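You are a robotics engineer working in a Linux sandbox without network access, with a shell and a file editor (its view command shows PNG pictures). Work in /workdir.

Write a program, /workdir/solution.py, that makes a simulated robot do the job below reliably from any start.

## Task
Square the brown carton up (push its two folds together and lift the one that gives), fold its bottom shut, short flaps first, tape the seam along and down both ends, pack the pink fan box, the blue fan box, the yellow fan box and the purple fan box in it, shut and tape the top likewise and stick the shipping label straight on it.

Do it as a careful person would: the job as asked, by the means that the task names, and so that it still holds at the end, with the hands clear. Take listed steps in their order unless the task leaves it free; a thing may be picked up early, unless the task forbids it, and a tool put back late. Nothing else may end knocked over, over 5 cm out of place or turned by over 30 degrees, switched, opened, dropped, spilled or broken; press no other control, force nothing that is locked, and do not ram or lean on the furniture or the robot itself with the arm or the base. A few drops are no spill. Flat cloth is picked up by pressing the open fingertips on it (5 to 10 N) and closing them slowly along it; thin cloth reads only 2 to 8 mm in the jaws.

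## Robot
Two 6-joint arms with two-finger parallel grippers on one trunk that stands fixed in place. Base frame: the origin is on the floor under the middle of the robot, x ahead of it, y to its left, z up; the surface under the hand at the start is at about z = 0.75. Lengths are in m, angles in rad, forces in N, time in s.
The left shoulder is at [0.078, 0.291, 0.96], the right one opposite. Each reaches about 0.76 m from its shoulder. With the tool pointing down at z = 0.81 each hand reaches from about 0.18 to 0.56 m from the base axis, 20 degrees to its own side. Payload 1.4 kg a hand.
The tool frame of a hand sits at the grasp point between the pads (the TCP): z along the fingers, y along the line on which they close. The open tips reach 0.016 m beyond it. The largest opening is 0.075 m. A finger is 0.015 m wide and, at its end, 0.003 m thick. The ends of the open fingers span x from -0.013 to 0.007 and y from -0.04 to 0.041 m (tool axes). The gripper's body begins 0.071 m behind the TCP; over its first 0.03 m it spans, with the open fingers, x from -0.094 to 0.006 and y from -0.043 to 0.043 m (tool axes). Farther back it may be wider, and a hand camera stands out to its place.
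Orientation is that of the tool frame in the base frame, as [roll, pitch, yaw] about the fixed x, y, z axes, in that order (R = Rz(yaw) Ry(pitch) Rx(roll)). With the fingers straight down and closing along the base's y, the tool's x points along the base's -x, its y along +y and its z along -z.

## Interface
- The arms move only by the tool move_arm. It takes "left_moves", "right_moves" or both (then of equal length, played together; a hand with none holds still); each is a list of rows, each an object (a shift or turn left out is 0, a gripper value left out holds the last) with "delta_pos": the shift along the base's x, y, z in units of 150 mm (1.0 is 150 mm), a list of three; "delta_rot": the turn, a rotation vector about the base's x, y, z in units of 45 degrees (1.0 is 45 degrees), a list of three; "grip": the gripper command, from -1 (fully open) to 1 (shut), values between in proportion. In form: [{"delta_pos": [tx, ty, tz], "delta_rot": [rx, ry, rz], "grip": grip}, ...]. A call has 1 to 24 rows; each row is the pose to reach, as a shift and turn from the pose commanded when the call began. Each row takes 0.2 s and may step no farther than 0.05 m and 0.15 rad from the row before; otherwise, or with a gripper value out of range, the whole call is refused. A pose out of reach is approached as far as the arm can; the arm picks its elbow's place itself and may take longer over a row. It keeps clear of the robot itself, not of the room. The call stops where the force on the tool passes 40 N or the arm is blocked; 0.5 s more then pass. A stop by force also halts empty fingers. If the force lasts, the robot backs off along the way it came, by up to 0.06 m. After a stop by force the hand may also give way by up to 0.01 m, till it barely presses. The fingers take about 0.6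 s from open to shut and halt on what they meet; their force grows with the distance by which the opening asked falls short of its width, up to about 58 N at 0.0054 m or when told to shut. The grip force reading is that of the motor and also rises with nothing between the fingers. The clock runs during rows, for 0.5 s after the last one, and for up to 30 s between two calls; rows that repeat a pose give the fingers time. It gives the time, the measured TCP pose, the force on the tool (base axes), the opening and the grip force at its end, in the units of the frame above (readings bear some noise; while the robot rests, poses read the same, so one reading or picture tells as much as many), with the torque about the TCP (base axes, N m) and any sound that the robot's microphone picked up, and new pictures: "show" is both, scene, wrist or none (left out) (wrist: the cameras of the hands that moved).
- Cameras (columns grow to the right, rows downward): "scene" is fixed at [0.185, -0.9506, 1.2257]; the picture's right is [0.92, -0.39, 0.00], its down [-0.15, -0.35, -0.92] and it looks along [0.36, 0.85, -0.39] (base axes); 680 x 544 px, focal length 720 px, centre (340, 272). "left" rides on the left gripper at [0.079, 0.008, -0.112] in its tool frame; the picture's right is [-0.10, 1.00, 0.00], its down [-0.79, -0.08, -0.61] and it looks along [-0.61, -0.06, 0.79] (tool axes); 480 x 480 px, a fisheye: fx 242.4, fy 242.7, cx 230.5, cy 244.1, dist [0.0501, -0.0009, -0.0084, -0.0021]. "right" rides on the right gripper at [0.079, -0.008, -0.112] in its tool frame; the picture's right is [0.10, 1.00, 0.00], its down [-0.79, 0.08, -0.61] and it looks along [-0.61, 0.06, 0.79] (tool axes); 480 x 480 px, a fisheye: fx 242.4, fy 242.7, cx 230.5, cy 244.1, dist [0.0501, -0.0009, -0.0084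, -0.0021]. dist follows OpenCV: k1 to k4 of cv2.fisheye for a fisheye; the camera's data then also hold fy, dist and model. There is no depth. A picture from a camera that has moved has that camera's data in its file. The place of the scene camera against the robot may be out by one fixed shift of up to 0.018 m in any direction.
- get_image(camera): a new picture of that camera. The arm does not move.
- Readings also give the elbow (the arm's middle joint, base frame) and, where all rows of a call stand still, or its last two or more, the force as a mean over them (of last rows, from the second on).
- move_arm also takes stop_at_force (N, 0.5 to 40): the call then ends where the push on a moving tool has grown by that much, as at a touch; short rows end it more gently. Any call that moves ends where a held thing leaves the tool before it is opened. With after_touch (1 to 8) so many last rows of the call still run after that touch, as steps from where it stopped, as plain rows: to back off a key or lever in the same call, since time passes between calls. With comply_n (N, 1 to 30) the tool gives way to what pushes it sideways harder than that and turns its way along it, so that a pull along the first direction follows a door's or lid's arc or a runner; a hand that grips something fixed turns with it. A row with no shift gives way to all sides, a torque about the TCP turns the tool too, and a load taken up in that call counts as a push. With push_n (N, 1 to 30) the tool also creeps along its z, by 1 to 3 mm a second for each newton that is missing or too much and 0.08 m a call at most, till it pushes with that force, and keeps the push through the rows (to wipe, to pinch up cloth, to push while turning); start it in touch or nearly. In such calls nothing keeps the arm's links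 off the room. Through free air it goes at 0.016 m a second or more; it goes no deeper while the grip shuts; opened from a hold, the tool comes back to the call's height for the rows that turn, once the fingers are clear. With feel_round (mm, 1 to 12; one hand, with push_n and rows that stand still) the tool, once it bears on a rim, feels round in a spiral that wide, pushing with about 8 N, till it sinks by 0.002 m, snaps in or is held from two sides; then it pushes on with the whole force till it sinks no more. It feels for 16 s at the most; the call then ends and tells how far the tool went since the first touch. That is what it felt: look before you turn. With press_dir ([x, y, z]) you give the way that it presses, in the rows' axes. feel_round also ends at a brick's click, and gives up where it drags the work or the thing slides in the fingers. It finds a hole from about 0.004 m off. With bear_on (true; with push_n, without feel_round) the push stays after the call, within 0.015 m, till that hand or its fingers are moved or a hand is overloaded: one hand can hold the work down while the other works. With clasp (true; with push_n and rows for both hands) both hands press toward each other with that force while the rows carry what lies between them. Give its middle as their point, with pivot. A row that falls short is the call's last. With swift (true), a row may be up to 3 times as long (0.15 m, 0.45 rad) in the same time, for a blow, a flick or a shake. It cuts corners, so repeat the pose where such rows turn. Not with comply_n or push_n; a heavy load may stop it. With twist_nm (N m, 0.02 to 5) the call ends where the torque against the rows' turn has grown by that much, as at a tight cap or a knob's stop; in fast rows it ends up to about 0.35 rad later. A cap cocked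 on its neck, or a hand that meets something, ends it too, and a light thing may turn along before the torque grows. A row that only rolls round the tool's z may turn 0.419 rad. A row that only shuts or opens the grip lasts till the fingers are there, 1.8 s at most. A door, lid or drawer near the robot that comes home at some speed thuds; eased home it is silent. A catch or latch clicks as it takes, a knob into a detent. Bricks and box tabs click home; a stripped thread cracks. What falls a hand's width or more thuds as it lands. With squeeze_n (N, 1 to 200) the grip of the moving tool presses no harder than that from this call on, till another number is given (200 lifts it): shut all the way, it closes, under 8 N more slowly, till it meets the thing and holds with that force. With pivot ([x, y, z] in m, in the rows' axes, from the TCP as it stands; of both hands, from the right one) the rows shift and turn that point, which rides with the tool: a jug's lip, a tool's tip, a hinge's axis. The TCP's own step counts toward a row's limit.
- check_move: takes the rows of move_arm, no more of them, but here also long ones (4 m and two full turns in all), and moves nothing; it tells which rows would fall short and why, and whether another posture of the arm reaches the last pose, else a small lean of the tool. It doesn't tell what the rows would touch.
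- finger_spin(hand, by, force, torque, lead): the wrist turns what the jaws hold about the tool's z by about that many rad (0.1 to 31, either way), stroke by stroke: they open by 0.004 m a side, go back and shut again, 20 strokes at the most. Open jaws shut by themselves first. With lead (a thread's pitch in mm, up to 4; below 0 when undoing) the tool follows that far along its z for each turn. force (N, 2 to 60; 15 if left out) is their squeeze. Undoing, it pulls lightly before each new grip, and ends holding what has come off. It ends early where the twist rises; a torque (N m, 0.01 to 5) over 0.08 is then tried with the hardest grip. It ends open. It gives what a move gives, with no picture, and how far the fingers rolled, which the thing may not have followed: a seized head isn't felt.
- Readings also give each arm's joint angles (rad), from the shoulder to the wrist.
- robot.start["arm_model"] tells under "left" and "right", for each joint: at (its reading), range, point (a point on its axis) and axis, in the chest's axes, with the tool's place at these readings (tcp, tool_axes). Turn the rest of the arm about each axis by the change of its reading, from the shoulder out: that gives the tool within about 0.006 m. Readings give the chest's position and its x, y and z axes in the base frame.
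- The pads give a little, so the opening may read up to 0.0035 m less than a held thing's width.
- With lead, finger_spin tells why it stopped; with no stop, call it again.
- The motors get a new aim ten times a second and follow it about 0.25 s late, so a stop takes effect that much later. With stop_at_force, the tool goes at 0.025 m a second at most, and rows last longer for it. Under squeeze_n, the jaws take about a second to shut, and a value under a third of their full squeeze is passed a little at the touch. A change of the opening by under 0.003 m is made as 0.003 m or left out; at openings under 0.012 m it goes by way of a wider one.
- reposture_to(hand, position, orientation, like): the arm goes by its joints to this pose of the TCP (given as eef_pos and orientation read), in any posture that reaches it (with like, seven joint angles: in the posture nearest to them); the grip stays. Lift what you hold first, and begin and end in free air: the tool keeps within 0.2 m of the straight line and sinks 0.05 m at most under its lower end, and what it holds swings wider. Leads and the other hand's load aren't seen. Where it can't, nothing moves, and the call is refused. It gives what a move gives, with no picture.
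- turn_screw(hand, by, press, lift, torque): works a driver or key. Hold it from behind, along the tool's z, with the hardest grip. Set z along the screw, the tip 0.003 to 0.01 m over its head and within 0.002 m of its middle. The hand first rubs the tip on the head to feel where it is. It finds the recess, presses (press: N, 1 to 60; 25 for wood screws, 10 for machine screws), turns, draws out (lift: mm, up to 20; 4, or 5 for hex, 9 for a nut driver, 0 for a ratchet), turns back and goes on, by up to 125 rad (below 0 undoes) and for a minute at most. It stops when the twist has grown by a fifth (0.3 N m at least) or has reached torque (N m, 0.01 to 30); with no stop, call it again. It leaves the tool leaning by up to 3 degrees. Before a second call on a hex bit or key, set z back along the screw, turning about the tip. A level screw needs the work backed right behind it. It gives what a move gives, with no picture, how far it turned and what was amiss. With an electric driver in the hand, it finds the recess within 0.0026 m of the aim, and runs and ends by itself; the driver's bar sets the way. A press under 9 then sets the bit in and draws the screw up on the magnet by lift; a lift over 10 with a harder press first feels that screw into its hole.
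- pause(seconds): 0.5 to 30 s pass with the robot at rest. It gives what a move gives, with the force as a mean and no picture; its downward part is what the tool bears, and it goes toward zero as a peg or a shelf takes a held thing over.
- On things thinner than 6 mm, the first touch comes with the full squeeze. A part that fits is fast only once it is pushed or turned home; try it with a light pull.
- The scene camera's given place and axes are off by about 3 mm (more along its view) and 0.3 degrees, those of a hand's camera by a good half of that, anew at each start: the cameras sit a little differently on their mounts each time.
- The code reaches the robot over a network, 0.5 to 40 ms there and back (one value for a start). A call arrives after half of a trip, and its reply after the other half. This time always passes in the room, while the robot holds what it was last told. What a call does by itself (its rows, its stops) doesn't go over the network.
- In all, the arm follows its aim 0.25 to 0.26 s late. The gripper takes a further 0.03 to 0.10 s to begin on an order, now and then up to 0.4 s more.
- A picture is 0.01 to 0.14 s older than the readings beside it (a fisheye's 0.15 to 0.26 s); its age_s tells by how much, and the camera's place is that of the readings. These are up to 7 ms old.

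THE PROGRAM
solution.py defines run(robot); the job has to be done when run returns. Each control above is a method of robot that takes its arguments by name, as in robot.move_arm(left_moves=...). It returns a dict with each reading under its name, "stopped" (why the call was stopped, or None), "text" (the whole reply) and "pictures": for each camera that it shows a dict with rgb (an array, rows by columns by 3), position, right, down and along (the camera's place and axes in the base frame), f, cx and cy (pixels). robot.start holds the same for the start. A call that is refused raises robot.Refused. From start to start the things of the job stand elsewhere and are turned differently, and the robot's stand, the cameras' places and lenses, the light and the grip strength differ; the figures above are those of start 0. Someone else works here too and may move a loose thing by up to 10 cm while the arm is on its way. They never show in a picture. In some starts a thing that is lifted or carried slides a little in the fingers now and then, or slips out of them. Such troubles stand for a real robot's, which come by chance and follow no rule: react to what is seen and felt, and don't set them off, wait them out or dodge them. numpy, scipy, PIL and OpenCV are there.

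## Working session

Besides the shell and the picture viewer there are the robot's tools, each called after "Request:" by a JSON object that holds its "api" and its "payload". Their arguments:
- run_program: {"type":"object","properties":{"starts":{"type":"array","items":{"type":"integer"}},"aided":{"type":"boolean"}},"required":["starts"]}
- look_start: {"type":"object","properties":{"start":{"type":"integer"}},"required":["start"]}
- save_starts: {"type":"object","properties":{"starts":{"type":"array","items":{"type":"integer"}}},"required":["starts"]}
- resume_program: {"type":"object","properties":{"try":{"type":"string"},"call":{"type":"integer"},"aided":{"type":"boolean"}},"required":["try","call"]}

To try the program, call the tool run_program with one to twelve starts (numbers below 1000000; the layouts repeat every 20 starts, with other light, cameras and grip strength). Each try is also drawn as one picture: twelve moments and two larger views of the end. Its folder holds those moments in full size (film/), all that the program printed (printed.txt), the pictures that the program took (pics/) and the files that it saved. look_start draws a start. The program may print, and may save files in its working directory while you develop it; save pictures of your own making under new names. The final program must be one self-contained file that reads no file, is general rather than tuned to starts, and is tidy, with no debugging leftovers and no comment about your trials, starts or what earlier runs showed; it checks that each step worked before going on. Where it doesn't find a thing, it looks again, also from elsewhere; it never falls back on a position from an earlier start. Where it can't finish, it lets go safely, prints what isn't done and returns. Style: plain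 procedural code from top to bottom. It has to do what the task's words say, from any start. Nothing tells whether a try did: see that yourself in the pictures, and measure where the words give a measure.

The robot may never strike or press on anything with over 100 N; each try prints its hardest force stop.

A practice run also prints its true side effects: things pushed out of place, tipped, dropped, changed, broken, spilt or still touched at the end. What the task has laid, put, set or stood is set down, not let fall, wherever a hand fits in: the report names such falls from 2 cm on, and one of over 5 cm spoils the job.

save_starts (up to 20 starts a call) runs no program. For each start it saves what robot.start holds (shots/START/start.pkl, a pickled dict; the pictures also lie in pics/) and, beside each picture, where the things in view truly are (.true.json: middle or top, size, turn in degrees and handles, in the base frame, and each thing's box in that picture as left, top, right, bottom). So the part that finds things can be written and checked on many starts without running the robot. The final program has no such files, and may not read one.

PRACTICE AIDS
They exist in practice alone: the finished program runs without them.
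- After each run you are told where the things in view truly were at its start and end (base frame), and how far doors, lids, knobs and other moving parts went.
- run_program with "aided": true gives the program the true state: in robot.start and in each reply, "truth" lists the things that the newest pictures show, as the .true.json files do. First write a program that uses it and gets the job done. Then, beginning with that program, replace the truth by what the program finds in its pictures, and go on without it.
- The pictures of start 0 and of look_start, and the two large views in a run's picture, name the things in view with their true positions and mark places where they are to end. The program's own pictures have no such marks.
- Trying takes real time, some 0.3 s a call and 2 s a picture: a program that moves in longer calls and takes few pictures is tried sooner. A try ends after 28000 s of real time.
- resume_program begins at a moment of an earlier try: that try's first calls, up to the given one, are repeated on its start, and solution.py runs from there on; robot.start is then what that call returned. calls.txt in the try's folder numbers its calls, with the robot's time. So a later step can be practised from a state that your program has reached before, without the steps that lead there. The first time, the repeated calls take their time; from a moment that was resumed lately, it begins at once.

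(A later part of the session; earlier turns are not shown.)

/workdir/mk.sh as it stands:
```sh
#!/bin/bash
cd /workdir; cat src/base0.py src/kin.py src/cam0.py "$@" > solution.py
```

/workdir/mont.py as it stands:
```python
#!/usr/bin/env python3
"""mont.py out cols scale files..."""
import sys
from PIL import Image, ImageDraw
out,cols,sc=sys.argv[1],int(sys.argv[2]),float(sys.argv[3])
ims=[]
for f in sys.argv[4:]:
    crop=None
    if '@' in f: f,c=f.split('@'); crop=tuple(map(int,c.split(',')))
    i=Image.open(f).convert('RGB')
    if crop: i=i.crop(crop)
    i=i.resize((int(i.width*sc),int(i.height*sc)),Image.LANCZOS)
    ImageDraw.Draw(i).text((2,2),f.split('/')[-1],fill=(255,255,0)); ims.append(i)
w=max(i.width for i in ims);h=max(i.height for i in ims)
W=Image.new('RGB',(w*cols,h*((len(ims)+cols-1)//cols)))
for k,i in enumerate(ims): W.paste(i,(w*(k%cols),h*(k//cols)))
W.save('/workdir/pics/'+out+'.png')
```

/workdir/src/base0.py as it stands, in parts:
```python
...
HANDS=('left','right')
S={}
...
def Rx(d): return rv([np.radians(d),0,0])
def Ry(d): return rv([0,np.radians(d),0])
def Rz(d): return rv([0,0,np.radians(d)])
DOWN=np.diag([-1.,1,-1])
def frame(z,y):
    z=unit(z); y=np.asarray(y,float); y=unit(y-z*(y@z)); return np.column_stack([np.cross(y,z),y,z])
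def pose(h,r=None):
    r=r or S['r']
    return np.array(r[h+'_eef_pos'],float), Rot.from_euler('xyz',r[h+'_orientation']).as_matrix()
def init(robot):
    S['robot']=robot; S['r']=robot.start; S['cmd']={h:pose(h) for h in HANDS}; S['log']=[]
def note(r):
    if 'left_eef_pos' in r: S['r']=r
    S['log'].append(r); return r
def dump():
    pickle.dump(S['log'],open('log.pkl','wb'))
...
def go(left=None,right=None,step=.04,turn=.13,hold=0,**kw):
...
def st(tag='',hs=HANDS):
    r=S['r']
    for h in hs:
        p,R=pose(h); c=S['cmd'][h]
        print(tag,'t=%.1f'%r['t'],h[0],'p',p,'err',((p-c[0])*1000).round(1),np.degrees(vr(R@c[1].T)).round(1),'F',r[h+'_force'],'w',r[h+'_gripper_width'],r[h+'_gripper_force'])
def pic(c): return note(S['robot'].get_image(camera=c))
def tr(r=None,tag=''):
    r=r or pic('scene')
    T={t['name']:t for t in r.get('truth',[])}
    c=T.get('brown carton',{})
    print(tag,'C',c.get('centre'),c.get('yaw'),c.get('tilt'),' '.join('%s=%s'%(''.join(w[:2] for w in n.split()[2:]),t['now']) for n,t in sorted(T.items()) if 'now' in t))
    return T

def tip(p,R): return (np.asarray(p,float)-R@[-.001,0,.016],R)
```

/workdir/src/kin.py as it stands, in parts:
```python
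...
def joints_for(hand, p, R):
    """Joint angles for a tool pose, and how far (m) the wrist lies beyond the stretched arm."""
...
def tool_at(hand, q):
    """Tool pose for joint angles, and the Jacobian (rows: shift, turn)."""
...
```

```bash
cd /workdir; cat >> src/kin.py <<'EOF'


STIFFNESS = np.array([80., 80, 80, 10, 10, 10])


def pressing(hand, target, force, at=None):
    """The pose to command so that the soft arm stands at target while it exerts force at a point."""
    q = joints_for(hand, *target)[0]
    p, R, J = tool_at(hand, q)
    lever = R @ [0, 0, .016] if at is None else np.asarray(at) - p
    return tool_at(hand, q + J.T @ np.r_[force, np.cross(lever, force)] / STIFFNESS)[:2]
EOF
cat >> src/base0.py <<'EOF'
def tips(): return np.array([ (pose(h)[0]+pose(h)[1]@[0,0,.016]) for h in HANDS]).ravel()
def variant(): return int(os.getcwd().split('start')[-1].split('_')[0])//20
def tt(tag=''): return tr(S['r'],tag)
EOF
cat > exp/e2.py <<'EOF'
def run(robot):
    init(robot)
    RL=Rx(-22)@Ry(-15)@DOWN; RR=Rx(5)@Ry(-15)@DOWN
    xl,yl,xr,yr=.430,.133,.423,-.277
    go(left=tip([xl,yl+.012,.80],RL),right=tip([xr,yr-.015,.80],RR),grip={'left':.95,'right':.95})
    go(left=tip([xl,yl+.012,.748],RL),right=tip([xr,yr-.015,.748],RR),step=.01)
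    go(left=tip([xl,yl-.015,.75],RL),right=tip([xr,yr+.015,.75],RR),step=.01); st(); print(tips()); tt()
    a,b=pose('left'),pose('right')
    for f in (5,10,15,20,25,30):
        go(left=pressing('left',a,[0,-f,-3]),right=pressing('right',b,[0,f,0]),step=.01); st(f); print(tips()); 
        if tt()['brown carton right wall']['now']>4: break
    tr(); dump()
EOF
./mk.sh exp/e2.py
```

```text
(no output)
```

Request:
{"api": "run_program", "payload": {"starts": [4], "aided": true}}

```text
start 4: the program ran to its end; ended at 12 s after 10 calls; force stops 0; side effects: ec carton is still touched; ec carton left is still touched; ec carton back is still touched; picture: runs/005_start4/film.png
truly, at the start (base frame, m): brown carton middle [0.428, 0.013, 0.752], turned -91.0 degrees; pink fan box middle [0.398, 0.213, 0.77], turned 1.0 degrees; brown carton inside top [0.384, 0.014, 0.838], turned -91.0 degrees; blue fan box middle [0.551, 0.199, 0.77], turned 1.0 degrees; yellow fan box middle [0.678, 0.098, 0.77], turned -98.0 degrees; purple fan box middle [0.611, 0.278, 0.77], turned 176.0 degrees; shipping label middle [0.774, -0.289, 0.825], turned -117.0 degrees; brown carton back bottom flap middle [0.332, -0.155, 0.762], turned to 0.0 degrees (shut 90.0, open 0.0); brown carton right bottom flap middle [0.335, -0.19, 0.755], turned to -0.0 degrees (shut 90.0, open 0.0); brown carton back wall middle [0.426, -0.157, 0.762], turned to 178.0 degrees (shut 90.0, open 0.0); brown carton right wall middle [0.425, -0.192, 0.755], turned to 2.0 degrees (shut 90.0, open 0.0); brown carton front bottom flap middle [0.334, 0.015, 0.752], turned to 0.0 degrees (shut 90.0, open 0.0); brown carton left bottom flap middle [0.339, 0.05, 0.759], turned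 to 0.0 degrees (shut 90.0, open 0.0); brown carton left wall middle [0.429, 0.048, 0.759], turned to 2.0 degrees (shut 90.0, open 0.0); brown carton back top flap middle [0.52, -0.158, 0.762], turned to 0.0 degrees (shut 90.0, open 0.0); brown carton right top flap middle [0.515, -0.193, 0.755], turned to -0.0 degrees (shut 90.0, open 0.0)
truly, at the end (base frame, m): brown carton middle [0.428, 0.022, 0.752], turned -91.0 degrees; pink fan box middle [0.398, 0.213, 0.77], turned 1.0 degrees; brown carton inside top [0.383, 0.023, 0.838], turned -91.0 degrees; blue fan box middle [0.551, 0.199, 0.77], turned 1.0 degrees; yellow fan box middle [0.678, 0.098, 0.77], turned -98.0 degrees; purple fan box middle [0.611, 0.278, 0.77], turned 176.0 degrees; shipping label middle [0.774, -0.289, 0.825], turned -117.0 degrees; brown carton right wall middle [0.422, -0.183, 0.755], turned to 2.1 degrees (shut 90.0, open 0.0); brown carton left wall middle [0.429, 0.057, 0.759], turned to 2.1 degrees (shut 90.0, open 0.0); brown carton right bottom flap middle [0.332, -0.18, 0.755], turned to -0.0 degrees (shut 90.0, open 0.0); brown carton back wall middle [0.423, -0.147, 0.762], turned to 177.9 degrees (shut 90.0, open 0.0); brown carton left bottom flap middle [0.339, 0.06, 0.759], turned to 0.0 degrees (shut 90.0, open 0.0); brown carton right top flap middle [0.512, -0.185, 0.755], turned to -0.0 degrees (shut 90.0, open 0.0); brown carton left top flap middle [0.518, 0.055, 0.759], turned to 0.0 degrees (shut 90.0, open 0.0); red tape gun middle [0.503, -0.365, 0.779], turned 15.0 degrees; brown carton back bottom flap middle [0.329, -0.145, 0.762], turned to 0.0 degrees (shut 90.0, open 0.0)
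truly, parts that move: brown carton back bottom flap turns from 90 (shut) to 0 (open) degrees: 0 at the start, 0 to 0 on the way, 0 at the end; brown carton right bottom flap turns from 90 (shut) to 0 (open) degrees: -0 at the start, -0 to -0 on the way, -0 at the end; brown carton back wall turns from 90 (shut) to 0 (open) degrees: 178 at the start, 177.9 to 178 on the way, 177.9 at the end; brown carton right wall turns from 90 (shut) to 0 (open) degrees: 2 at the start, 2 to 2.1 on the way, 2.1 at the end; brown carton front bottom flap turns from 90 (shut) to 0 (open) degrees: 0 at the start, 0 to 0 on the way, 0 at the end; brown carton left bottom flap turns from 90 (shut) to 0 (open) degrees: 0 at the start, 0 to 0 on the way, 0 at the end; brown carton left wall turns from 90 (shut) to 0 (open) degrees: 2 at the start, 2 to 2.1 on the way, 2.1 at the end; brown carton back top flap turns from 90 (shut) to 0 (open) degrees: 0 at the start, 0 to 0 on the way, 0 at the end
0.0 ritofl=-0.0 riwa=2.0
5 t=6.7 l p [0.4248 0.1427 0.7726] err [ 4.5 15.   1.7] [ 2.6 -0.7  1.1] F [0.8, 4.1, 2.2] w 0.0021 0.0
5 t=6.7 r p [ 0.4172 -0.2707  0.7668] err [ -1.  -21.6  -2.2] [-4.9  0.3 -1.2] F [-0.7, -5.3, -0.1] w 0.0018 0.0
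[ 0.429   0.1376  0.758   0.4213 -0.2698  0.7514]
 C [0.428, 0.022, 0.752] -91.0 0 babofl=0.0 bawa=178.0 lebofl=0.0 letofl=0.0 lewa=2.0 ribofl=-0.0 ritofl=-0.0 riwa=2.0
10 t=7.9 l p [0.425  0.1405 0.7732] err [ 4.5 36.3 -7.7] [ 7.5 -0.1  3.2] F [-1.4, 9.7, 2.4] w 0.0016 0.0
10 t=7.9 r p [ 0.4169 -0.2689  0.7669] err [ -0.  -43.8  -5.8] [-9.7  0.1 -2.5] F [0.8, -9.9, 0.9] w 0.0014 0.1
[ 0.4292  0.1353  0.7586  0.421  -0.2678  0.7515]
 C [0.428, 0.022, 0.752] -91.0 0 babofl=0.0 bawa=178.0 lebofl=0.0 letofl=0.0 lewa=2.0 ribofl=-0.0 ritofl=-0.0 riwa=2.0
15 t=9.0 l p [0.4253 0.1387 0.7736] err [  6.4  57.3 -18.6] [12.1  0.1  5.3] F [-1.0, 14.8, 3.1] w 0.0012 0.0
15 t=9.0 r p [ 0.4161 -0.2671  0.7674] err [  1.8 -65.5 -10.5] [-14.8  -0.2  -3.7] F [0.2, -14.2, -1.1] w 0.0009 0.1
[ 0.4295  0.1334  0.7591  0.4202 -0.2659  0.752 ]
 C [0.428, 0.022, 0.752] -91.0 0 babofl=0.0 bawa=178.0 lebofl=0.0 letofl=0.0 lewa=2.0 ribofl=-0.0 ritofl=-0.0 riwa=2.0
20 t=10.1 l p [0.4254 0.1366 0.7745] err [  9.7  77.  -30.1] [16.8  0.1  7.6] F [-0.6, 18.2, 2.4] w 0.0007 0.0
20 t=10.1 r p [ 0.4156 -0.2651  0.7676] err [  5.2 -86.3 -16.8] [-19.4  -0.9  -5.2] F [1.3, -19.6, -0.8] w 0.0005 0.0
[ 0.4296  0.1312  0.76    0.4196 -0.2637  0.7522]
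 C [0.428, 0.022, 0.752] -91.0 0 babofl=0.0 bawa=178.0 lebofl=0.0 letofl=0.0 lewa=2.0 ribofl=-0.0 ritofl=-0.0 riwa=2.0
25 t=11.2 l p [0.4256 0.1348 0.7749] err [ 14.9  95.7 -43. ] [21.5 -0.3  9.9] F [-0.5, 25.1, 2.2] w 0.0 0.0
25 t=11.2 r p [ 0.4143 -0.263   0.7677] err [   9.1 -106.2  -24.6] [-24.3  -1.6  -6.3] F [1.3, -26.2, 0.9] w 0.0 0.0
[ 0.4298  0.1293  0.7605  0.4182 -0.2615  0.7523]
 C [0.428, 0.022, 0.752] -91.0 0 babofl=0.0 bawa=177.9 lebofl=0.0 letofl=0.0 lewa=2.1 ribofl=-0.0 ritofl=-0.0 riwa=2.1
30 t=12.3 l p [0.4263 0.1331 0.7758] err [ 22.2 113.2 -56.2] [25.9 -0.7 12.8] F [-0.6, 28.5, 2.1] w 0.0 0.1
30 t=12.3 r p [ 0.4138 -0.2612  0.7675] err [  14.9 -125.3  -34. ] [-29.2  -2.7  -7.8] F [-0.8, -29.4, 0.4] w 0.0 0.1
[ 0.4306  0.1275  0.7614  0.4177 -0.2596  0.7521]
 C [0.428, 0.022, 0.752] -91.0 0 babofl=0.0 bawa=177.9 lebofl=0.0 letofl=0.0 lewa=2.1 ribofl=-0.0 ritofl=-0.0 riwa=2.1
 C [0.428, 0.022, 0.752] -91.0 0 babofl=0.0 bawa=177.9 lebofl=0.0 letofl=0.0 lewa=2.1 ribofl=-0.0 ritofl=-0.0 riwa=2.1
```

```bash
cd /workdir; grep -ho '"name": "brown carton right wall"[^}]*' shots/*/pics/*.true.json | grep -o '"now": [0-9.]*' | sort | uniq -c; cat > exp/e2.py <<'EOF'
def run(robot):
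    init(robot)
    RL=Rx(-15)@Ry(-15)@DOWN; RR=Rx(15)@Ry(-15)@DOWN
    xl,yl,xr,yr=.430,.133,.423,-.277
    go(left=tip([xl,yl+.012,.80],RL),right=tip([xr,yr-.015,.80],RR),grip={'left':.95,'right':.95})
    go(left=tip([xl,yl+.012,.748],RL),right=tip([xr,yr-.015,.748],RR),step=.01)
    go(left=tip([xl,yl-.015,.748],RL),right=tip([xr,yr+.015,.75],RR),step=.01)
    a,b=pose('left'),pose('right')
    for f in (5,10,15,20,25,30,35,37):
        if f==10: b=(b[0]+[0,0,.02],b[1])
        go(left=pressing('left',a,[0,-f,-2+f*.05]),right=pressing('right',b,[0,f,-f*.05]),step=.01,hold=10); st(f,['right']); 
        if tt()['brown carton right wall']['now']>6: break
    tr(); dump()
EOF
./mk.sh exp/e2.py
```

```text
     30 "now": 2.0
```

Request:
{"api": "run_program", "payload": {"starts": [4], "aided": true}}

```text
start 4: the program ran to its end; ended at 33 s after 13 calls; force stops 0; side effects: none; picture: runs/006_start4/film.png
truly, at the start (base frame, m): brown carton middle [0.428, 0.013, 0.752], turned -91.0 degrees; pink fan box middle [0.398, 0.213, 0.77], turned 1.0 degrees; brown carton inside top [0.384, 0.014, 0.838], turned -91.0 degrees; blue fan box middle [0.551, 0.199, 0.77], turned 1.0 degrees; yellow fan box middle [0.678, 0.098, 0.77], turned -98.0 degrees; purple fan box middle [0.611, 0.278, 0.77], turned 176.0 degrees; shipping label middle [0.774, -0.289, 0.825], turned -117.0 degrees; brown carton back bottom flap middle [0.332, -0.155, 0.762], turned to 0.0 degrees (shut 90.0, open 0.0); brown carton right bottom flap middle [0.335, -0.19, 0.755], turned to -0.0 degrees (shut 90.0, open 0.0); brown carton back wall middle [0.426, -0.157, 0.762], turned to 178.0 degrees (shut 90.0, open 0.0); brown carton right wall middle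 [0.425, -0.192, 0.755], turned to 2.0 degrees (shut 90.0, open 0.0); brown carton front bottom flap middle [0.334, 0.015, 0.752], turned to 0.0 degrees (shut 90.0, open 0.0); brown carton left bottom flap middle [0.339, 0.05, 0.759], turned to 0.0 degrees (shut 90.0, open 0.0); brown carton left wall middle [0.429, 0.048, 0.759], turned to 2.0 degrees (shut 90.0, open 0.0); brown carton back top flap middle [0.52, -0.158, 0.762], turned to 0.0 degrees (shut 90.0, open 0.0); brown carton right top flap middle [0.515, -0.193, 0.755], turned to -0.0 degrees (shut 90.0, open 0.0)
truly, at the end (base frame, m): brown carton middle [0.424, -0.019, 0.752], turned -89.0 degrees; pink fan box middle [0.398, 0.213, 0.77], turned 1.0 degrees; brown carton inside top [0.38, -0.02, 0.838], turned -89.0 degrees; blue fan box middle [0.551, 0.199, 0.77], turned 1.0 degrees; yellow fan box middle [0.678, 0.098, 0.77], turned -98.0 degrees; purple fan box middle [0.611, 0.278, 0.77], turned 176.0 degrees; shipping label middle [0.774, -0.289, 0.825], turned -117.0 degrees; brown carton left wall middle [0.424, 0.016, 0.759], turned to 2.0 degrees (shut 90.0, open 0.0); brown carton back bottom flap middle [0.333, -0.19, 0.762], turned to 0.1 degrees (shut 90.0, open 0.0); brown carton back wall middle [0.427, -0.189, 0.762], turned to 178.0 degrees (shut 90.0, open 0.0); brown carton front bottom flap middle [0.33, -0.021, 0.752], turned to 0.0 degrees (shut 90.0, open 0.0); brown carton left bottom flap middle [0.334, 0.015, 0.759], turned to 0.1 degrees (shut 90.0, open 0.0); brown carton right bottom flap middle [0.337, -0.226, 0.755], turned to 0.0 degrees (shut 90.0, open 0.0); brown carton left top flap middle [0.514, 0.017, 0.759], turned to 0.1 degrees (shut 90.0, open 0.0);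 brown carton right wall middle [0.427, -0.224, 0.755], turned to 2.0 degrees (shut 90.0, open 0.0); brown carton back top flap middle [0.521, -0.188, 0.762], turned to 0.1 degrees (shut 90.0, open 0.0)
truly, parts that move: brown carton back bottom flap turns from 90 (shut) to 0 (open) degrees: 0 at the start, 0 to 0.1 on the way, 0.1 at the end; brown carton right bottom flap turns from 90 (shut) to 0 (open) degrees: -0 at the start, -0 to -0 on the way, 0 at the end; brown carton back wall turns from 90 (shut) to 0 (open) degrees: 178 at the start, 178 to 178 on the way, 178 at the end; brown carton right wall turns from 90 (shut) to 0 (open) degrees: 2 at the start, 2 to 2 on the way, 2 at the end; brown carton front bottom flap turns from 90 (shut) to 0 (open) degrees: 0 at the start, 0 to 0 on the way, 0 at the end; brown carton left bottom flap turns from 90 (shut) to 0 (open) degrees: 0 at the start, 0 to 0.1 on the way, 0.1 at the end; brown carton left wall turns from 90 (shut) to 0 (open) degrees: 2 at the start, 2 to 2 on the way, 2 at the end; brown carton back top flap turns from 90 (shut) to 0 (open) degrees: 0 at the start, 0 to 0.1 on the way, 0.1 at the end
5 t=8.7 r p [ 0.4183 -0.2727  0.7685] err [  2.4 -21.1  -3. ] [-4.7 -0.7 -1. ] F [-0.5, -4.4, -0.6] w 0.0018 0.1
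 C [0.428, 0.021, 0.752] -91.0 0 babofl=0.0 bawa=178.0 lebofl=0.0 letofl=0.0 lewa=2.0 ribofl=-0.0 ritofl=-0.0 riwa=2.0
10 t=12.0 r p [ 0.4132 -0.2702  0.7839] err [  2.  -41.2 -12.2] [-9.5 -0.4 -2.3] F [-0.3, -8.7, -0.4] w 0.0014 0.1
 C [0.427, 0.021, 0.756] -92.0 2 bawa=178.0 frbofl=0.0 lebofl=0.0 letofl=0.0 lewa=2.0 ribofl=-0.0 ritofl=-0.0 riwa=2.0
15 t=15.2 r p [ 0.4126 -0.2687  0.7849] err [  7.2 -61.5 -17.1] [-14.2  -1.3  -3.4] F [-0.6, -13.8, -0.3] w 0.0009 0.0
 C [0.427, 0.021, 0.756] -92.0 2 bawa=178.0 frbofl=0.0 lebofl=0.0 letofl=0.0 lewa=2.0 ribofl=-0.0 ritofl=-0.0 riwa=2.0
20 t=18.3 r p [ 0.41   -0.2665  0.7845] err [ 11.3 -80.1 -24.7] [-18.9  -2.3  -4.4] F [-0.2, -18.3, -0.5] w 0.0005 0.0
 C [0.427, 0.022, 0.756] -92.0 2 bawa=178.0 frbofl=0.0 lebofl=0.0 letofl=0.0 lewa=2.0 ribofl=-0.0 ritofl=-0.0 riwa=2.0
25 t=21.4 r p [ 0.409  -0.2645  0.7851] err [ 17.8 -97.8 -32.5] [-23.6  -3.5  -5.5] F [-0.4, -23.2, 0.3] w 0.0 0.0
 C [0.427, 0.022, 0.756] -93.0 2 bawa=178.0 frbofl=0.0 lebofl=0.0 letofl=0.0 lewa=2.0 ribofl=-0.0 ritofl=-0.0 riwa=2.0
30 t=24.5 r p [ 0.4065 -0.2628  0.7849] err [  23.5 -114.6  -42.3] [-28.3  -4.7  -6.7] F [-0.2, -27.3, 0.0] w 0.0 0.2
 C [0.427, 0.022, 0.756] -93.0 2 bawa=178.0 frbofl=0.0 lebofl=0.0 letofl=0.0 lewa=2.0 ribofl=-0.0 ritofl=-0.0 riwa=2.0
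STOP stopped in row 4 (right hand): the arm was blocked (hand on something outside); the commanded pose is now the measured one
35 t=25.8 r p [ 0.4057 -0.275   0.7822] err [0. 0. 0.] [0. 0. 0.] F [-0.3, -1.0, 0.7] w 0.0023 0.1
 C [0.424, 0.021, 0.752] -94.0 0 bawa=178.0 frbofl=0.0 lebofl=0.0 letofl=0.0 lewa=2.0 ribofl=-0.0 ritofl=-0.1 riwa=2.0
37 t=33.0 r p [ 0.3703 -0.1112  0.8454] err [-0.3 13.3  3.1] [ 3.8  1.2 -0.5] F [0.3, 0.2, 0.6] w 0.0023 0.0
 C [0.424, -0.019, 0.752] -89.0 0 babofl=0.1 bawa=178.0 frbofl=0.0 frtofl=0.0 lebofl=0.1 letofl=0.1 lewa=2.0 ribofl=0.0 riwa=2.0
 C [0.424, -0.019, 0.752] -89.0 0 babofl=0.1 bawa=178.0 frbofl=0.0 frtofl=0.0 lebofl=0.1 letofl=0.1 lewa=2.0 ribofl=0.0 riwa=2.0
```

```bash
cd /workdir; cat >> src/base0.py <<'EOF'
def cframe(c,yaw):
    R=Rz(yaw+90); o=np.array([c[0],c[1],.75])
    return (lambda *p: o+R@np.array(p,float)), R
def ang(n,r=None):
    for t in (r or S['r'])['truth']:
        if t['name']=='brown carton '+n: return t['now']
EOF
cat > exp/e2.py <<'EOF'
def run(robot):
    init(robot)
    W,C=cframe([.376,-.057],-81)
    RL=C@Rx(-30)@Ry(-15)@DOWN; RR=C@Rx(30)@Ry(-15)@DOWN
    go(left=tip(W(0,.135,.05),RL),right=tip(W(0,-.31,.05),RR),grip={'left':.95,'right':.95})
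    go(left=tip(W(0,.135,-.006),RL),right=tip(W(0,-.31,-.006),RR),step=.01); st(); print(tips())
    z0=tips()[5]-.75
    pic('scene')
    for h in (.003,.005,.007,.009):
        go(left=tip(W(0,.115,-.003),RL),right=tip(W(0,-.31,z0+h),RR),step=.01)
        go(right=tip(W(0,-.28,z0+h),RR),step=.01); print('h',tips()[5]-z0-.75)
        a,b=pose('left'),pose('right')
        for f in (5,10,18,26,0):
            if f==10: b=(b[0]+[0,0,.01],b[1])
            go(left=pressing('left',a,C@[0,-f,-2]),right=pressing('right',b,C@[0,f,0]),step=.02,hold=3)
            print(f,ang('right wall'),ang('back wall'),tips(),S['r']['right_force'])
            if ang('back wall')<174: tr(); dump(); return
    tr(); dump()
EOF
./mk.sh exp/e2.py
```

```text
(no output)
```

Request:
{"api": "run_program", "payload": {"starts": [7], "aided": true}}

```text
start 7: the program ran to its end; ended at 48 s after 31 calls; force stops 0; side effects: ec carton is still touched; ec carton back is still touched; ec carton left is still touched; picture: runs/007_start7/film.png
truly, at the start (base frame, m): brown carton middle [0.376, -0.057, 0.752], turned -81.0 degrees; pink fan box middle [0.393, 0.149, 0.77], turned 171.0 degrees; brown carton inside top [0.332, -0.064, 0.838], turned -81.0 degrees; blue fan box middle [0.352, 0.269, 0.77], turned 172.0 degrees; yellow fan box middle [0.578, 0.168, 0.77], turned -1.0 degrees; purple fan box middle [0.614, -0.007, 0.77], turned -91.0 degrees; shipping label middle [0.702, -0.299, 0.825], turned -86.0 degrees; brown carton front bottom flap middle [0.283, -0.071, 0.752], turned to 0.0 degrees (shut 90.0, open 0.0); brown carton left bottom flap middle [0.281, -0.036, 0.759], turned to 0.0 degrees (shut 90.0, open 0.0); brown carton left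 wall middle [0.37, -0.022, 0.759], turned to 2.0 degrees (shut 90.0, open 0.0); brown carton back bottom flap middle [0.309, -0.239, 0.762], turned to 0.0 degrees (shut 90.0, open 0.0); brown carton back wall middle [0.402, -0.225, 0.762], turned to 178.0 degrees (shut 90.0, open 0.0); brown carton left top flap middle [0.459, -0.009, 0.759], turned to 0.0 degrees (shut 90.0, open 0.0); brown carton front top flap middle [0.468, -0.043, 0.752], turned to 0.0 degrees (shut 90.0, open 0.0); brown carton right bottom flap middle [0.318, -0.273, 0.755], turned to -0.0 degrees (shut 90.0, open 0.0); brown carton right wall middle [0.407, -0.26, 0.755], turned to 2.0 degrees (shut 90.0, open 0.0)
truly, at the end (base frame, m): brown carton middle [0.361, -0.046, 0.752], turned -80.0 degrees; pink fan box middle [0.393, 0.149, 0.77], turned 171.0 degrees; brown carton inside top [0.317, -0.053, 0.838], turned -80.0 degrees; blue fan box middle [0.352, 0.269, 0.77], turned 172.0 degrees; yellow fan box middle [0.578, 0.168, 0.77], turned -1.0 degrees; purple fan box middle [0.614, -0.007, 0.77], turned -91.0 degrees; shipping label middle [0.702, -0.299, 0.825], turned -86.0 degrees; brown carton left wall middle [0.355, -0.011, 0.765], turned to 6.2 degrees (shut 90.0, open 0.0); brown carton right wall middle [0.396, -0.248, 0.761], turned to 6.2 degrees (shut 90.0, open 0.0); brown carton left bottom flap middle [0.266, -0.026, 0.765], turned to 0.0 degrees (shut 90.0, open 0.0); brown carton left top flap middle [0.443, 0.005, 0.765], turned to 0.0 degrees (shut 90.0, open 0.0); brown carton back wall middle [0.39, -0.212, 0.774], turned to 173.8 degrees (shut 90.0, open 0.0); brown carton right top flap middle [0.484, -0.232, 0.761], turned to -0.0 degrees (shut 90.0,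 open 0.0); brown carton right bottom flap middle [0.307, -0.263, 0.761], turned to -0.0 degrees (shut 90.0, open 0.0); brown carton front bottom flap middle [0.268, -0.062, 0.752], turned to 0.1 degrees (shut 90.0, open 0.0); brown carton back top flap middle [0.482, -0.196, 0.774], turned to 0.2 degrees (shut 90.0, open 0.0)
truly, parts that move: brown carton front bottom flap turns from 90 (shut) to 0 (open) degrees: 0 at the start, 0 to 0.1 on the way, 0.1 at the end; brown carton left bottom flap turns from 90 (shut) to 0 (open) degrees: 0 at the start, 0 to 0 on the way, 0 at the end; brown carton left wall turns from 90 (shut) to 0 (open) degrees: 2 at the start, 2 to 6.2 on the way, 6.2 at the end; brown carton back bottom flap turns from 90 (shut) to 0 (open) degrees: 0 at the start, 0 to 0.1 on the way, 0.1 at the end; brown carton back wall turns from 90 (shut) to 0 (open) degrees: 178 at the start, 173.8 to 178 on the way, 173.8 at the end; brown carton left top flap turns from 90 (shut) to 0 (open) degrees: 0 at the start, 0 to 0 on the way, 0 at the end; brown carton front top flap turns from 90 (shut) to 0 (open) degrees: 0 at the start, 0 to 0 on the way, 0 at the end; brown carton right bottom flap turns from 90 (shut) to 0 (open) degrees: -0 at the start, -0 to -0 on the way, -0 at the end
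 t=4.1 l p [0.351  0.0832 0.7635] err [2.4 0.2 6.3] [ 0.2 -0.3 -0.1] F [-2.5, 3.8, 7.7] w 0.002 0.5
 t=4.1 r p [ 0.4209 -0.3728  0.7661] err [ 0.3 -1.3  8.9] [ 0.1 -0.2 -0.2] F [-2.2, 0.0, 4.7] w 0.0024 0.1
[ 0.3564  0.0762  0.7501  0.4238 -0.3645  0.7527]
h 0.0011857917163158316
5 2.0 178.0 [ 0.3563  0.074   0.7508  0.4174 -0.3332  0.7544] [1.0, -4.1, -0.3]
10 2.0 178.0 [ 0.3566  0.0727  0.7517  0.417  -0.3315  0.7614] [0.4, -8.8, -0.9]
18 2.0 178.0 [ 0.3567  0.0703  0.7532  0.4157 -0.3289  0.7645] [2.6, -17.1, -0.9]
26 2.0 178.0 [ 0.3572  0.0678  0.7542  0.4143 -0.3261  0.7653] [3.1, -24.4, 0.3]
0 2.0 178.0 [ 0.3506  0.079   0.7499  0.4176 -0.3365  0.7631] [0.2, -0.2, -0.4]
h 0.00317249770523953
5 2.0 178.0 [ 0.3512  0.0759  0.7508  0.4137 -0.3316  0.7559] [1.7, -5.4, 0.2]
10 2.0 178.0 [ 0.3515  0.0744  0.7516  0.4127 -0.33    0.7633] [1.7, -8.9, -0.4]
18 2.0 178.0 [ 0.3517  0.0723  0.7529  0.4114 -0.3275  0.7653] [3.3, -16.2, -0.7]
26 2.0 178.0 [ 0.3524  0.0698  0.7542  0.4102 -0.3249  0.7683] [3.0, -23.3, 0.2]
0 2.0 178.0 [ 0.3464  0.0809  0.7499  0.4164 -0.3361  0.7653] [0.5, -0.1, -0.6]
h 0.004553913601258119
5 2.0 178.0 [ 0.3489  0.073   0.7511  0.4175 -0.3334  0.758 ] [0.9, -5.3, 0.2]
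10 2.4 177.6 [ 0.3489  0.0712  0.752   0.417  -0.3315  0.7654] [0.9, -7.2, 0.1]
18 5.2 174.8 [ 0.3488  0.0691  0.7528  0.4157 -0.3287  0.7696] [2.1, -15.4, 0.6]
26 5.6 174.4 [ 0.3495  0.067   0.7543  0.4148 -0.3252  0.7707] [4.1, -24.4, 0.3]
0 2.0 178.0 [ 0.3429  0.0769  0.7501  0.4188 -0.3363  0.7654] [-0.8, -0.3, -0.3]
h 0.006572497705239599
5 2.0 178.0 [ 0.3426  0.0748  0.751   0.4146 -0.3311  0.7606] [1.2, -4.2, 0.6]
10 2.0 178.0 [ 0.3427  0.073   0.7517  0.4138 -0.3295  0.7686] [1.2, -9.1, -0.9]
18 5.5 174.5 [ 0.3431  0.0709  0.753   0.4131 -0.3264  0.7719] [2.6, -16.9, 1.7]
26 6.2 173.8 [ 0.3436  0.0682  0.7542  0.4121 -0.3233  0.774 ] [3.7, -23.4, 0.6]
 C [0.361, -0.046, 0.752] -80.0 0 batofl=0.2 bawa=173.8 frbofl=0.1 lebofl=0.0 letofl=0.0 lewa=6.2 ribofl=-0.0 ritofl=-0.0 riwa=6.2
```

```bash
cd /workdir; cat >> src/base0.py <<'EOF'
def resume(robot,run):
    init(robot)
    for r in pickle.load(open(f'/workdir/runs/{run}/log.pkl','rb')):
        if 'cmd' in r and abs(r['t']-robot.start['t'])<.15: S['cmd']=r['cmd']; return
    print('NO CMD')
def cnow(r=None):
    c=[t for t in (r or S['r'])['truth'] if t['name']=='brown carton'][0]
    return cframe(c['centre'],c['yaw'])
EOF
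cat > exp/e3.py <<'EOF'
def run(robot):
    resume(robot,'007_start7')
    W,C=cframe([.361,-.046],-80)
    RL=C@Rx(-30)@Ry(-15)@DOWN
    def arc(a,r=.170): A=np.radians(a); return tip(W(0,-.12-r*np.cos(A),.003+r*np.sin(A)),C@Rx(30+a*.3)@Ry(-15)@DOWN)
    L=tip(W(0,.122,0),RL)
    for a,f in ((10,12),(20,4),(35,1),(60,0),(75,0),(90,0)):
        go(left=pressing('left',L,C@[0,-f,-2]),right=pressing('right',arc(a,.17-min(a,60)*.0004),C@[0,f,0]),step=.01); st(a,['right']); tt()
    pic('scene')
    for a in (85,80,70,60,90,100,90,80,70):
        go(right=arc(a,.146),step=.01,hold=3); print(a,ang('left wall'),S['r']['right_force'])
    tr(); dump()
EOF
./mk.sh exp/e3.py
```

```text
(no output)
```

Request:
{"api": "resume_program", "payload": {"try": "007_start7", "call": 30, "aided": true}}

```text
start 7: the program ran to its end; ended at 74 s after 17 calls; force stops 0; side effects: ec carton right is still touched; ec carton left is still touched; picture: runs/008_start7/film.png
truly, at the start (base frame, m): brown carton middle [0.376, -0.057, 0.752], turned -81.0 degrees; pink fan box middle [0.393, 0.149, 0.77], turned 171.0 degrees; brown carton inside top [0.332, -0.064, 0.838], turned -81.0 degrees; blue fan box middle [0.352, 0.269, 0.77], turned 172.0 degrees; yellow fan box middle [0.578, 0.168, 0.77], turned -1.0 degrees; purple fan box middle [0.614, -0.007, 0.77], turned -91.0 degrees; shipping label middle [0.702, -0.299, 0.825], turned -86.0 degrees; brown carton front bottom flap middle [0.283, -0.071, 0.752], turned to 0.0 degrees (shut 90.0, open 0.0); brown carton left bottom flap middle [0.281, -0.036, 0.759], turned to 0.0 degrees (shut 90.0, open 0.0); brown carton left wall middle [0.37, -0.022, 0.759], turned to 2.0 degrees (shut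 90.0, open 0.0); brown carton back bottom flap middle [0.309, -0.239, 0.762], turned to 0.0 degrees (shut 90.0, open 0.0); brown carton back wall middle [0.402, -0.225, 0.762], turned to 178.0 degrees (shut 90.0, open 0.0); brown carton left top flap middle [0.459, -0.009, 0.759], turned to 0.0 degrees (shut 90.0, open 0.0); brown carton front top flap middle [0.468, -0.043, 0.752], turned to 0.0 degrees (shut 90.0, open 0.0); brown carton right bottom flap middle [0.318, -0.273, 0.755], turned to -0.0 degrees (shut 90.0, open 0.0); brown carton right wall middle [0.407, -0.26, 0.755], turned to 2.0 degrees (shut 90.0, open 0.0)
truly, at the end (base frame, m): brown carton middle [0.358, -0.046, 0.762], turned -80.0 degrees; pink fan box middle [0.393, 0.149, 0.77], turned 171.0 degrees; brown carton inside top [0.315, -0.047, 0.85], turned -80.0 degrees; blue fan box middle [0.352, 0.269, 0.77], turned 172.0 degrees; yellow fan box middle [0.578, 0.168, 0.77], turned -1.0 degrees; purple fan box middle [0.614, -0.007, 0.77], turned -91.0 degrees; shipping label middle [0.702, -0.299, 0.825], turned -86.0 degrees; brown carton right wall middle [0.386, -0.195, 0.852], turned to 65.1 degrees (shut 90.0, open 0.0); brown carton left wall middle [0.344, 0.044, 0.836], turned to 65.1 degrees (shut 90.0, open 0.0); brown carton right bottom flap middle [0.297, -0.211, 0.853], turned to -0.0 degrees (shut 90.0, open 0.0); brown carton right top flap middle [0.474, -0.179, 0.851], turned to -0.1 degrees (shut 90.0, open 0.0); brown carton left bottom flap middle [0.255, 0.029, 0.837], turned to 0.0 degrees (shut 90.0, open 0.0); brown carton left top flap middle [0.432, 0.059, 0.834], turned to 0.4 degrees (shut 90.0, open 0.0); brown carton back wall middle [0.371, -0.104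, 0.925], turned to 114.9 degrees (shut 90.0, open 0.0); brown carton back bottom flap middle [0.279, -0.121, 0.927], turned to 0.1 degrees (shut 90.0, open 0.0); brown carton back top flap middle [0.463, -0.088, 0.924], turned to 0.2 degrees (shut 90.0, open 0.0)
truly, parts that move: brown carton front bottom flap turns from 90 (shut) to 0 (open) degrees: 0 at the start, 0 to 0.5 on the way, 0.5 at the end; brown carton left bottom flap turns from 90 (shut) to 0 (open) degrees: 0 at the start, 0 to 0 on the way, 0 at the end; brown carton left wall turns from 90 (shut) to 0 (open) degrees: 2 at the start, 2 to 94.4 on the way, 65.1 at the end; brown carton back bottom flap turns from 90 (shut) to 0 (open) degrees: 0 at the start, 0 to 0.1 on the way, 0.1 at the end; brown carton back wall turns from 90 (shut) to 0 (open) degrees: 178 at the start, 85.6 to 178 on the way, 114.9 at the end; brown carton left top flap turns from 90 (shut) to 0 (open) degrees: 0 at the start, 0 to 0.4 on the way, 0.4 at the end; brown carton front top flap turns from 90 (shut) to 0 (open) degrees: 0 at the start, 0 to 0 on the way, 0 at the end; brown carton right bottom flap turns from 90 (shut) to 0 (open) degrees: -0 at the start, -0 to -0 on the way, -0 at the end
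10 t=50.0 r p [ 0.4069 -0.3357  0.7923] err [ 29.3 -53.2 -20.3] [-13.2  -8.6   0.7] F [0.7, -10.4, -0.2] w 0.0016 0.1
 C [0.357, -0.045, 0.752] -80.0 0 batofl=0.2 bawa=171.9 frbofl=0.1 lebofl=0.0 letofl=0.0 lewa=8.1 ribofl=-0.0 ritofl=-0.0 riwa=8.1
20 t=51.5 r p [ 0.4085 -0.3353  0.8137] err [ 12.8 -28.7 -12.4] [-7.6 -3.5  0.1] F [3.7, -7.1, -0.5] w 0.0021 0.1
 C [0.358, -0.045, 0.757] -80.0 3 batofl=0.2 bawa=171.2 frbofl=0.1 lebofl=0.0 letofl=0.0 lewa=8.8 ribofl=-0.0 ritofl=-0.0 riwa=8.8
35 t=52.8 r p [ 0.4137 -0.3284  0.8463] err [ 15.  -31.7  -9.1] [-7.2 -4.6 -0.3] F [1.3, -6.6, 0.4] w 0.002 0.1
 C [0.359, -0.044, 0.767] -79.0 7 bawa=171.2 frbofl=0.1 frtofl=0.0 lebofl=0.0 letofl=0.0 lewa=8.8 ribofl=-0.0 ritofl=-0.0 riwa=8.8
60 t=54.5 r p [ 0.4133 -0.273   0.8966] err [ 21.9 -24.9   7. ] [-3.8 -6.  -2.2] F [2.0, -9.1, 7.5] w 0.0024 0.1
 C [0.363, -0.043, 0.752] -78.0 0 bawa=127.8 frbofl=0.5 frtofl=0.0 lebofl=0.0 letofl=0.0 lewa=52.3 ribofl=-0.0 ritofl=-0.1 riwa=52.2
75 t=55.9 r p [ 0.401 -0.216  0.925] err [15.5 -1.9 21.7] [ 3.3 -4.  -1.2] F [1.9, -4.2, 7.7] w 0.0029 2.0
 C [0.363, -0.045, 0.753] -78.0 1 bawa=103.4 frbofl=0.5 frtofl=0.0 lebofl=0.0 letofl=0.0 lewa=76.6 ribofl=-0.0 ritofl=-0.1 riwa=76.6
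90 t=57.7 r p [ 0.3819 -0.1795  0.9122] err [ 2.9 -1.9  4.9] [ 1.  -0.9 -0.3] F [-1.9, -1.4, 0.8] w 0.002 0.0
 C [0.361, -0.046, 0.754] -79.0 1 bawa=88.0 frbofl=0.5 frtofl=0.0 lebofl=0.0 letofl=0.0 lewa=92.0 ribofl=-0.0 ritofl=-0.1 riwa=92.0
85 88.0 [-0.8, -1.1, 0.1]
80 82.8 [-0.8, -0.3, -0.1]
70 73.2 [-0.9, -0.4, 0.4]
60 63.0 [-1.4, 0.2, 0.1]
90 85.2 [-0.3, -1.7, -0.6]
100 94.4 [0.7, -5.1, -0.3]
90 87.5 [0.0, -0.5, 0.1]
80 75.3 [0.3, -1.1, 0.6]
70 65.1 [-0.3, -0.8, -0.6]
 C [0.358, -0.046, 0.762] -80.0 4 babofl=0.1 batofl=0.2 bawa=114.9 lebofl=0.0 letofl=0.4 lewa=65.1 ribofl=-0.0 ritofl=-0.1 riwa=65.1
```

```bash
cd /workdir; cat runs/008_start7/calls.txt | tail -19 | tr '\n' ';'; cat > exp/e3.py <<'EOF'
def run(robot):
    resume(robot,'008_start7')
    W,C=cframe([.361,-.046],-80)
    RL=C@Rx(-30)@Ry(-15)@DOWN
    def arc(a,r=.170): A=np.radians(a); return tip(W(0,-.12-r*np.cos(A),.003+r*np.sin(A)),C@Rx(30+a*.3)@Ry(-15)@DOWN)
    go(left=tip(W(0,.13,0.01),RL))
    go(left=tip(W(0,.25,0.15),RL)); tt()
    p,R=arc(90,.146)
    for d in (.03,.06,.09,.12):
        go(right=(p+C@[0,-d,-d*.3],R),step=.01,hold=3); print(d,ang('left wall'))
    for k in range(3): note(robot.pause(seconds=5)); print(ang('left wall'))
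    tr(); dump()
EOF
./mk.sh exp/e3.py
```

```text
29 45.9 s move_arm;30 47.6 s move_arm;31 50.0 s move_arm;32 51.5 s move_arm;33 52.8 s move_arm;34 54.5 s move_arm;35 55.9 s move_arm;36 57.7 s move_arm;37 57.7 s get_image;38 59.3 s move_arm;39 60.8 s move_arm;40 62.5 s move_arm;41 64.2 s move_arm;42 67.0 s move_arm;43 68.7 s move_arm;44 70.4 s move_arm;45 72.1 s move_arm;46 73.9 s move_arm;47 73.9 s get_image;
```

Request:
{"api": "resume_program", "payload": {"try": "008_start7", "call": 36, "aided": true}}

```text
start 7: the program ran to its end; ended at 84 s after 10 calls; force stops 0; side effects: none; picture: runs/009_start7/film.png
truly, at the start (base frame, m): brown carton middle [0.376, -0.057, 0.752], turned -81.0 degrees; pink fan box middle [0.393, 0.149, 0.77], turned 171.0 degrees; brown carton inside top [0.332, -0.064, 0.838], turned -81.0 degrees; blue fan box middle [0.352, 0.269, 0.77], turned 172.0 degrees; yellow fan box middle [0.578, 0.168, 0.77], turned -1.0 degrees; purple fan box middle [0.614, -0.007, 0.77], turned -91.0 degrees; shipping label middle [0.702, -0.299, 0.825], turned -86.0 degrees; brown carton front bottom flap middle [0.283, -0.071, 0.752], turned to 0.0 degrees (shut 90.0, open 0.0); brown carton left bottom flap middle [0.281, -0.036, 0.759], turned to 0.0 degrees (shut 90.0, open 0.0); brown carton left wall middle [0.37, -0.022, 0.759], turned to 2.0 degrees (shut 90.0, open 0.0); brown carton back bottom flap middle [0.309, -0.239, 0.762], turned to 0.0 degrees (shut 90.0, open 0.0); brown carton back wall middle [0.402, -0.225, 0.762], turned to 178.0 degrees (shut 90.0, open 0.0); brown carton left top flap middle [0.459, -0.009, 0.759], turned to 0.0 degrees (shut 90.0, open 0.0); brown carton front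 top flap middle [0.468, -0.043, 0.752], turned to 0.0 degrees (shut 90.0, open 0.0); brown carton right bottom flap middle [0.318, -0.273, 0.755], turned to -0.0 degrees (shut 90.0, open 0.0); brown carton right wall middle [0.407, -0.26, 0.755], turned to 2.0 degrees (shut 90.0, open 0.0)
truly, at the end (base frame, m): brown carton middle [0.358, 0.014, 0.752], turned -85.0 degrees; pink fan box middle [0.393, 0.165, 0.77], turned -176.0 degrees; brown carton inside top [0.314, 0.01, 0.838], turned -85.0 degrees; blue fan box middle [0.352, 0.269, 0.77], turned 172.0 degrees; yellow fan box middle [0.578, 0.168, 0.77], turned -1.0 degrees; purple fan box middle [0.614, -0.007, 0.77], turned -91.0 degrees; shipping label middle [0.702, -0.299, 0.825], turned -86.0 degrees; brown carton right wall middle [0.376, -0.182, 0.791], turned to 27.1 degrees (shut 90.0, open 0.0); brown carton right top flap middle [0.465, -0.173, 0.791], turned to -0.1 degrees (shut 90.0, open 0.0); brown carton back wall middle [0.372, -0.136, 0.833], turned to 152.9 degrees (shut 90.0, open 0.0); brown carton right bottom flap middle [0.286, -0.19, 0.791], turned to -0.0 degrees (shut 90.0, open 0.0); brown carton back top flap middle [0.465, -0.128, 0.833], turned to 0.2 degrees (shut 90.0, open 0.0); brown carton left wall middle [0.354, 0.059, 0.794], turned to 27.1 degrees (shut 90.0, open 0.0); brown carton back bottom flap middle [0.278, -0.145, 0.833], turned to 0.1 degrees (shut 90.0, open 0.0); brown carton left bottom flap middle [0.264, 0.051, 0.794], turned to 0.0 degrees (shut 90.0, open 0.0); brown carton left top flap middle [0.444, 0.067, 0.794], turned to 0.9 degrees (shut 90.0, open 0.0)
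truly, parts that move: brown carton front bottom flap turns from 90 (shut) to 0 (open) degrees: 0 at the start, 0 to 0.5 on the way, 0.5 at the end; brown carton left bottom flap turns from 90 (shut) to 0 (open) degrees: 0 at the start, 0 to 0 on the way, 0 at the end; brown carton left wall turns from 90 (shut) to 0 (open) degrees: 2 at the start, 2 to 92 on the way, 27.1 at the end; brown carton back bottom flap turns from 90 (shut) to 0 (open) degrees: 0 at the start, 0 to 0.1 on the way, 0.1 at the end; brown carton back wall turns from 90 (shut) to 0 (open) degrees: 178 at the start, 88 to 178 on the way, 152.9 at the end; brown carton left top flap turns from 90 (shut) to 0 (open) degrees: 0 at the start, 0 to 0.9 on the way, 0.9 at the end; brown carton front top flap turns from 90 (shut) to 0 (open) degrees: 0 at the start, 0 to 0 on the way, 0 at the end; brown carton right bottom flap turns from 90 (shut) to 0 (open) degrees: -0 at the start, -0 to -0 on the way, -0 at the end
 C [0.358, 0.014, 0.753] -85.0 1 babofl=0.1 batofl=0.2 bawa=111.6 lebofl=0.0 letofl=0.9 lewa=68.4 ribofl=-0.0 ritofl=-0.1 riwa=68.4
0.03 57.5
0.06 27.1
0.09 27.1
0.12 27.1
27.1
27.1
27.1
 C [0.358, 0.014, 0.752] -85.0 0 babofl=0.1 batofl=0.2 bawa=152.9 lebofl=0.0 letofl=0.9 lewa=27.1 ribofl=-0.0 ritofl=-0.1 riwa=27.1
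```

```bash
cd /workdir
cat >> src/base0.py <<'EOF'
def gunT(r=None):
    for t in (r or S['r'])['truth']:
        if t['name']=='red tape gun': return {k:t[k] for k in ('centre','yaw','tilt','handles','foot_top_z')}
def others(r=None):
    return [t for t in (r or S['r'])['truth'] if 'tape' in t['name'] and 'gun' not in t['name']]
EOF
cat > exp/e4.py <<'EOF'
def run(robot):
    init(robot)
    G=Rz(5); o=np.array([.321,-.483,.779])-G@[-.235,.034,0]
    Rg=Ry(-25)@DOWN; pg=np.array([-.192,.034,-.008])
    def hand(o,G): return (o+G@pg,G@Rg)
    p,R=hand(o,G)
    go(right=(p-R[:,2]*.08,R),left=([.3,.2,.97],DOWN),grip={'right':-.6}); pic('right')
    go(right=(p,R),step=.02); st()
    go(right=(p,R),grip={'right':1},hold=3); st(hs=['right']); pic('right'); print(gunT())
    go(right=hand(o+[0,0,.12],G),step=.02); st(hs=['right']); print(gunT(pic('right')))
    def Gf(al,az):
        X=Rz(az)@Ry(al)@[1,0,0]; Y=Rz(az)@Ry(al)@[0,0,1]; return np.column_stack([X,Y,np.cross(X,Y)])
    go(right=hand(np.array([.43,-.2,.85]),Gf(40,0))); st(hs=['right']); print(gunT(pic('right'))); pic('scene')
    go(left=([.46,-.09,.88],frame([.3,-1,.1],[1,0,0]))); pic('left'); st()
    dump()
EOF
./mk.sh exp/e4.py
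```

```text
(no output)
```

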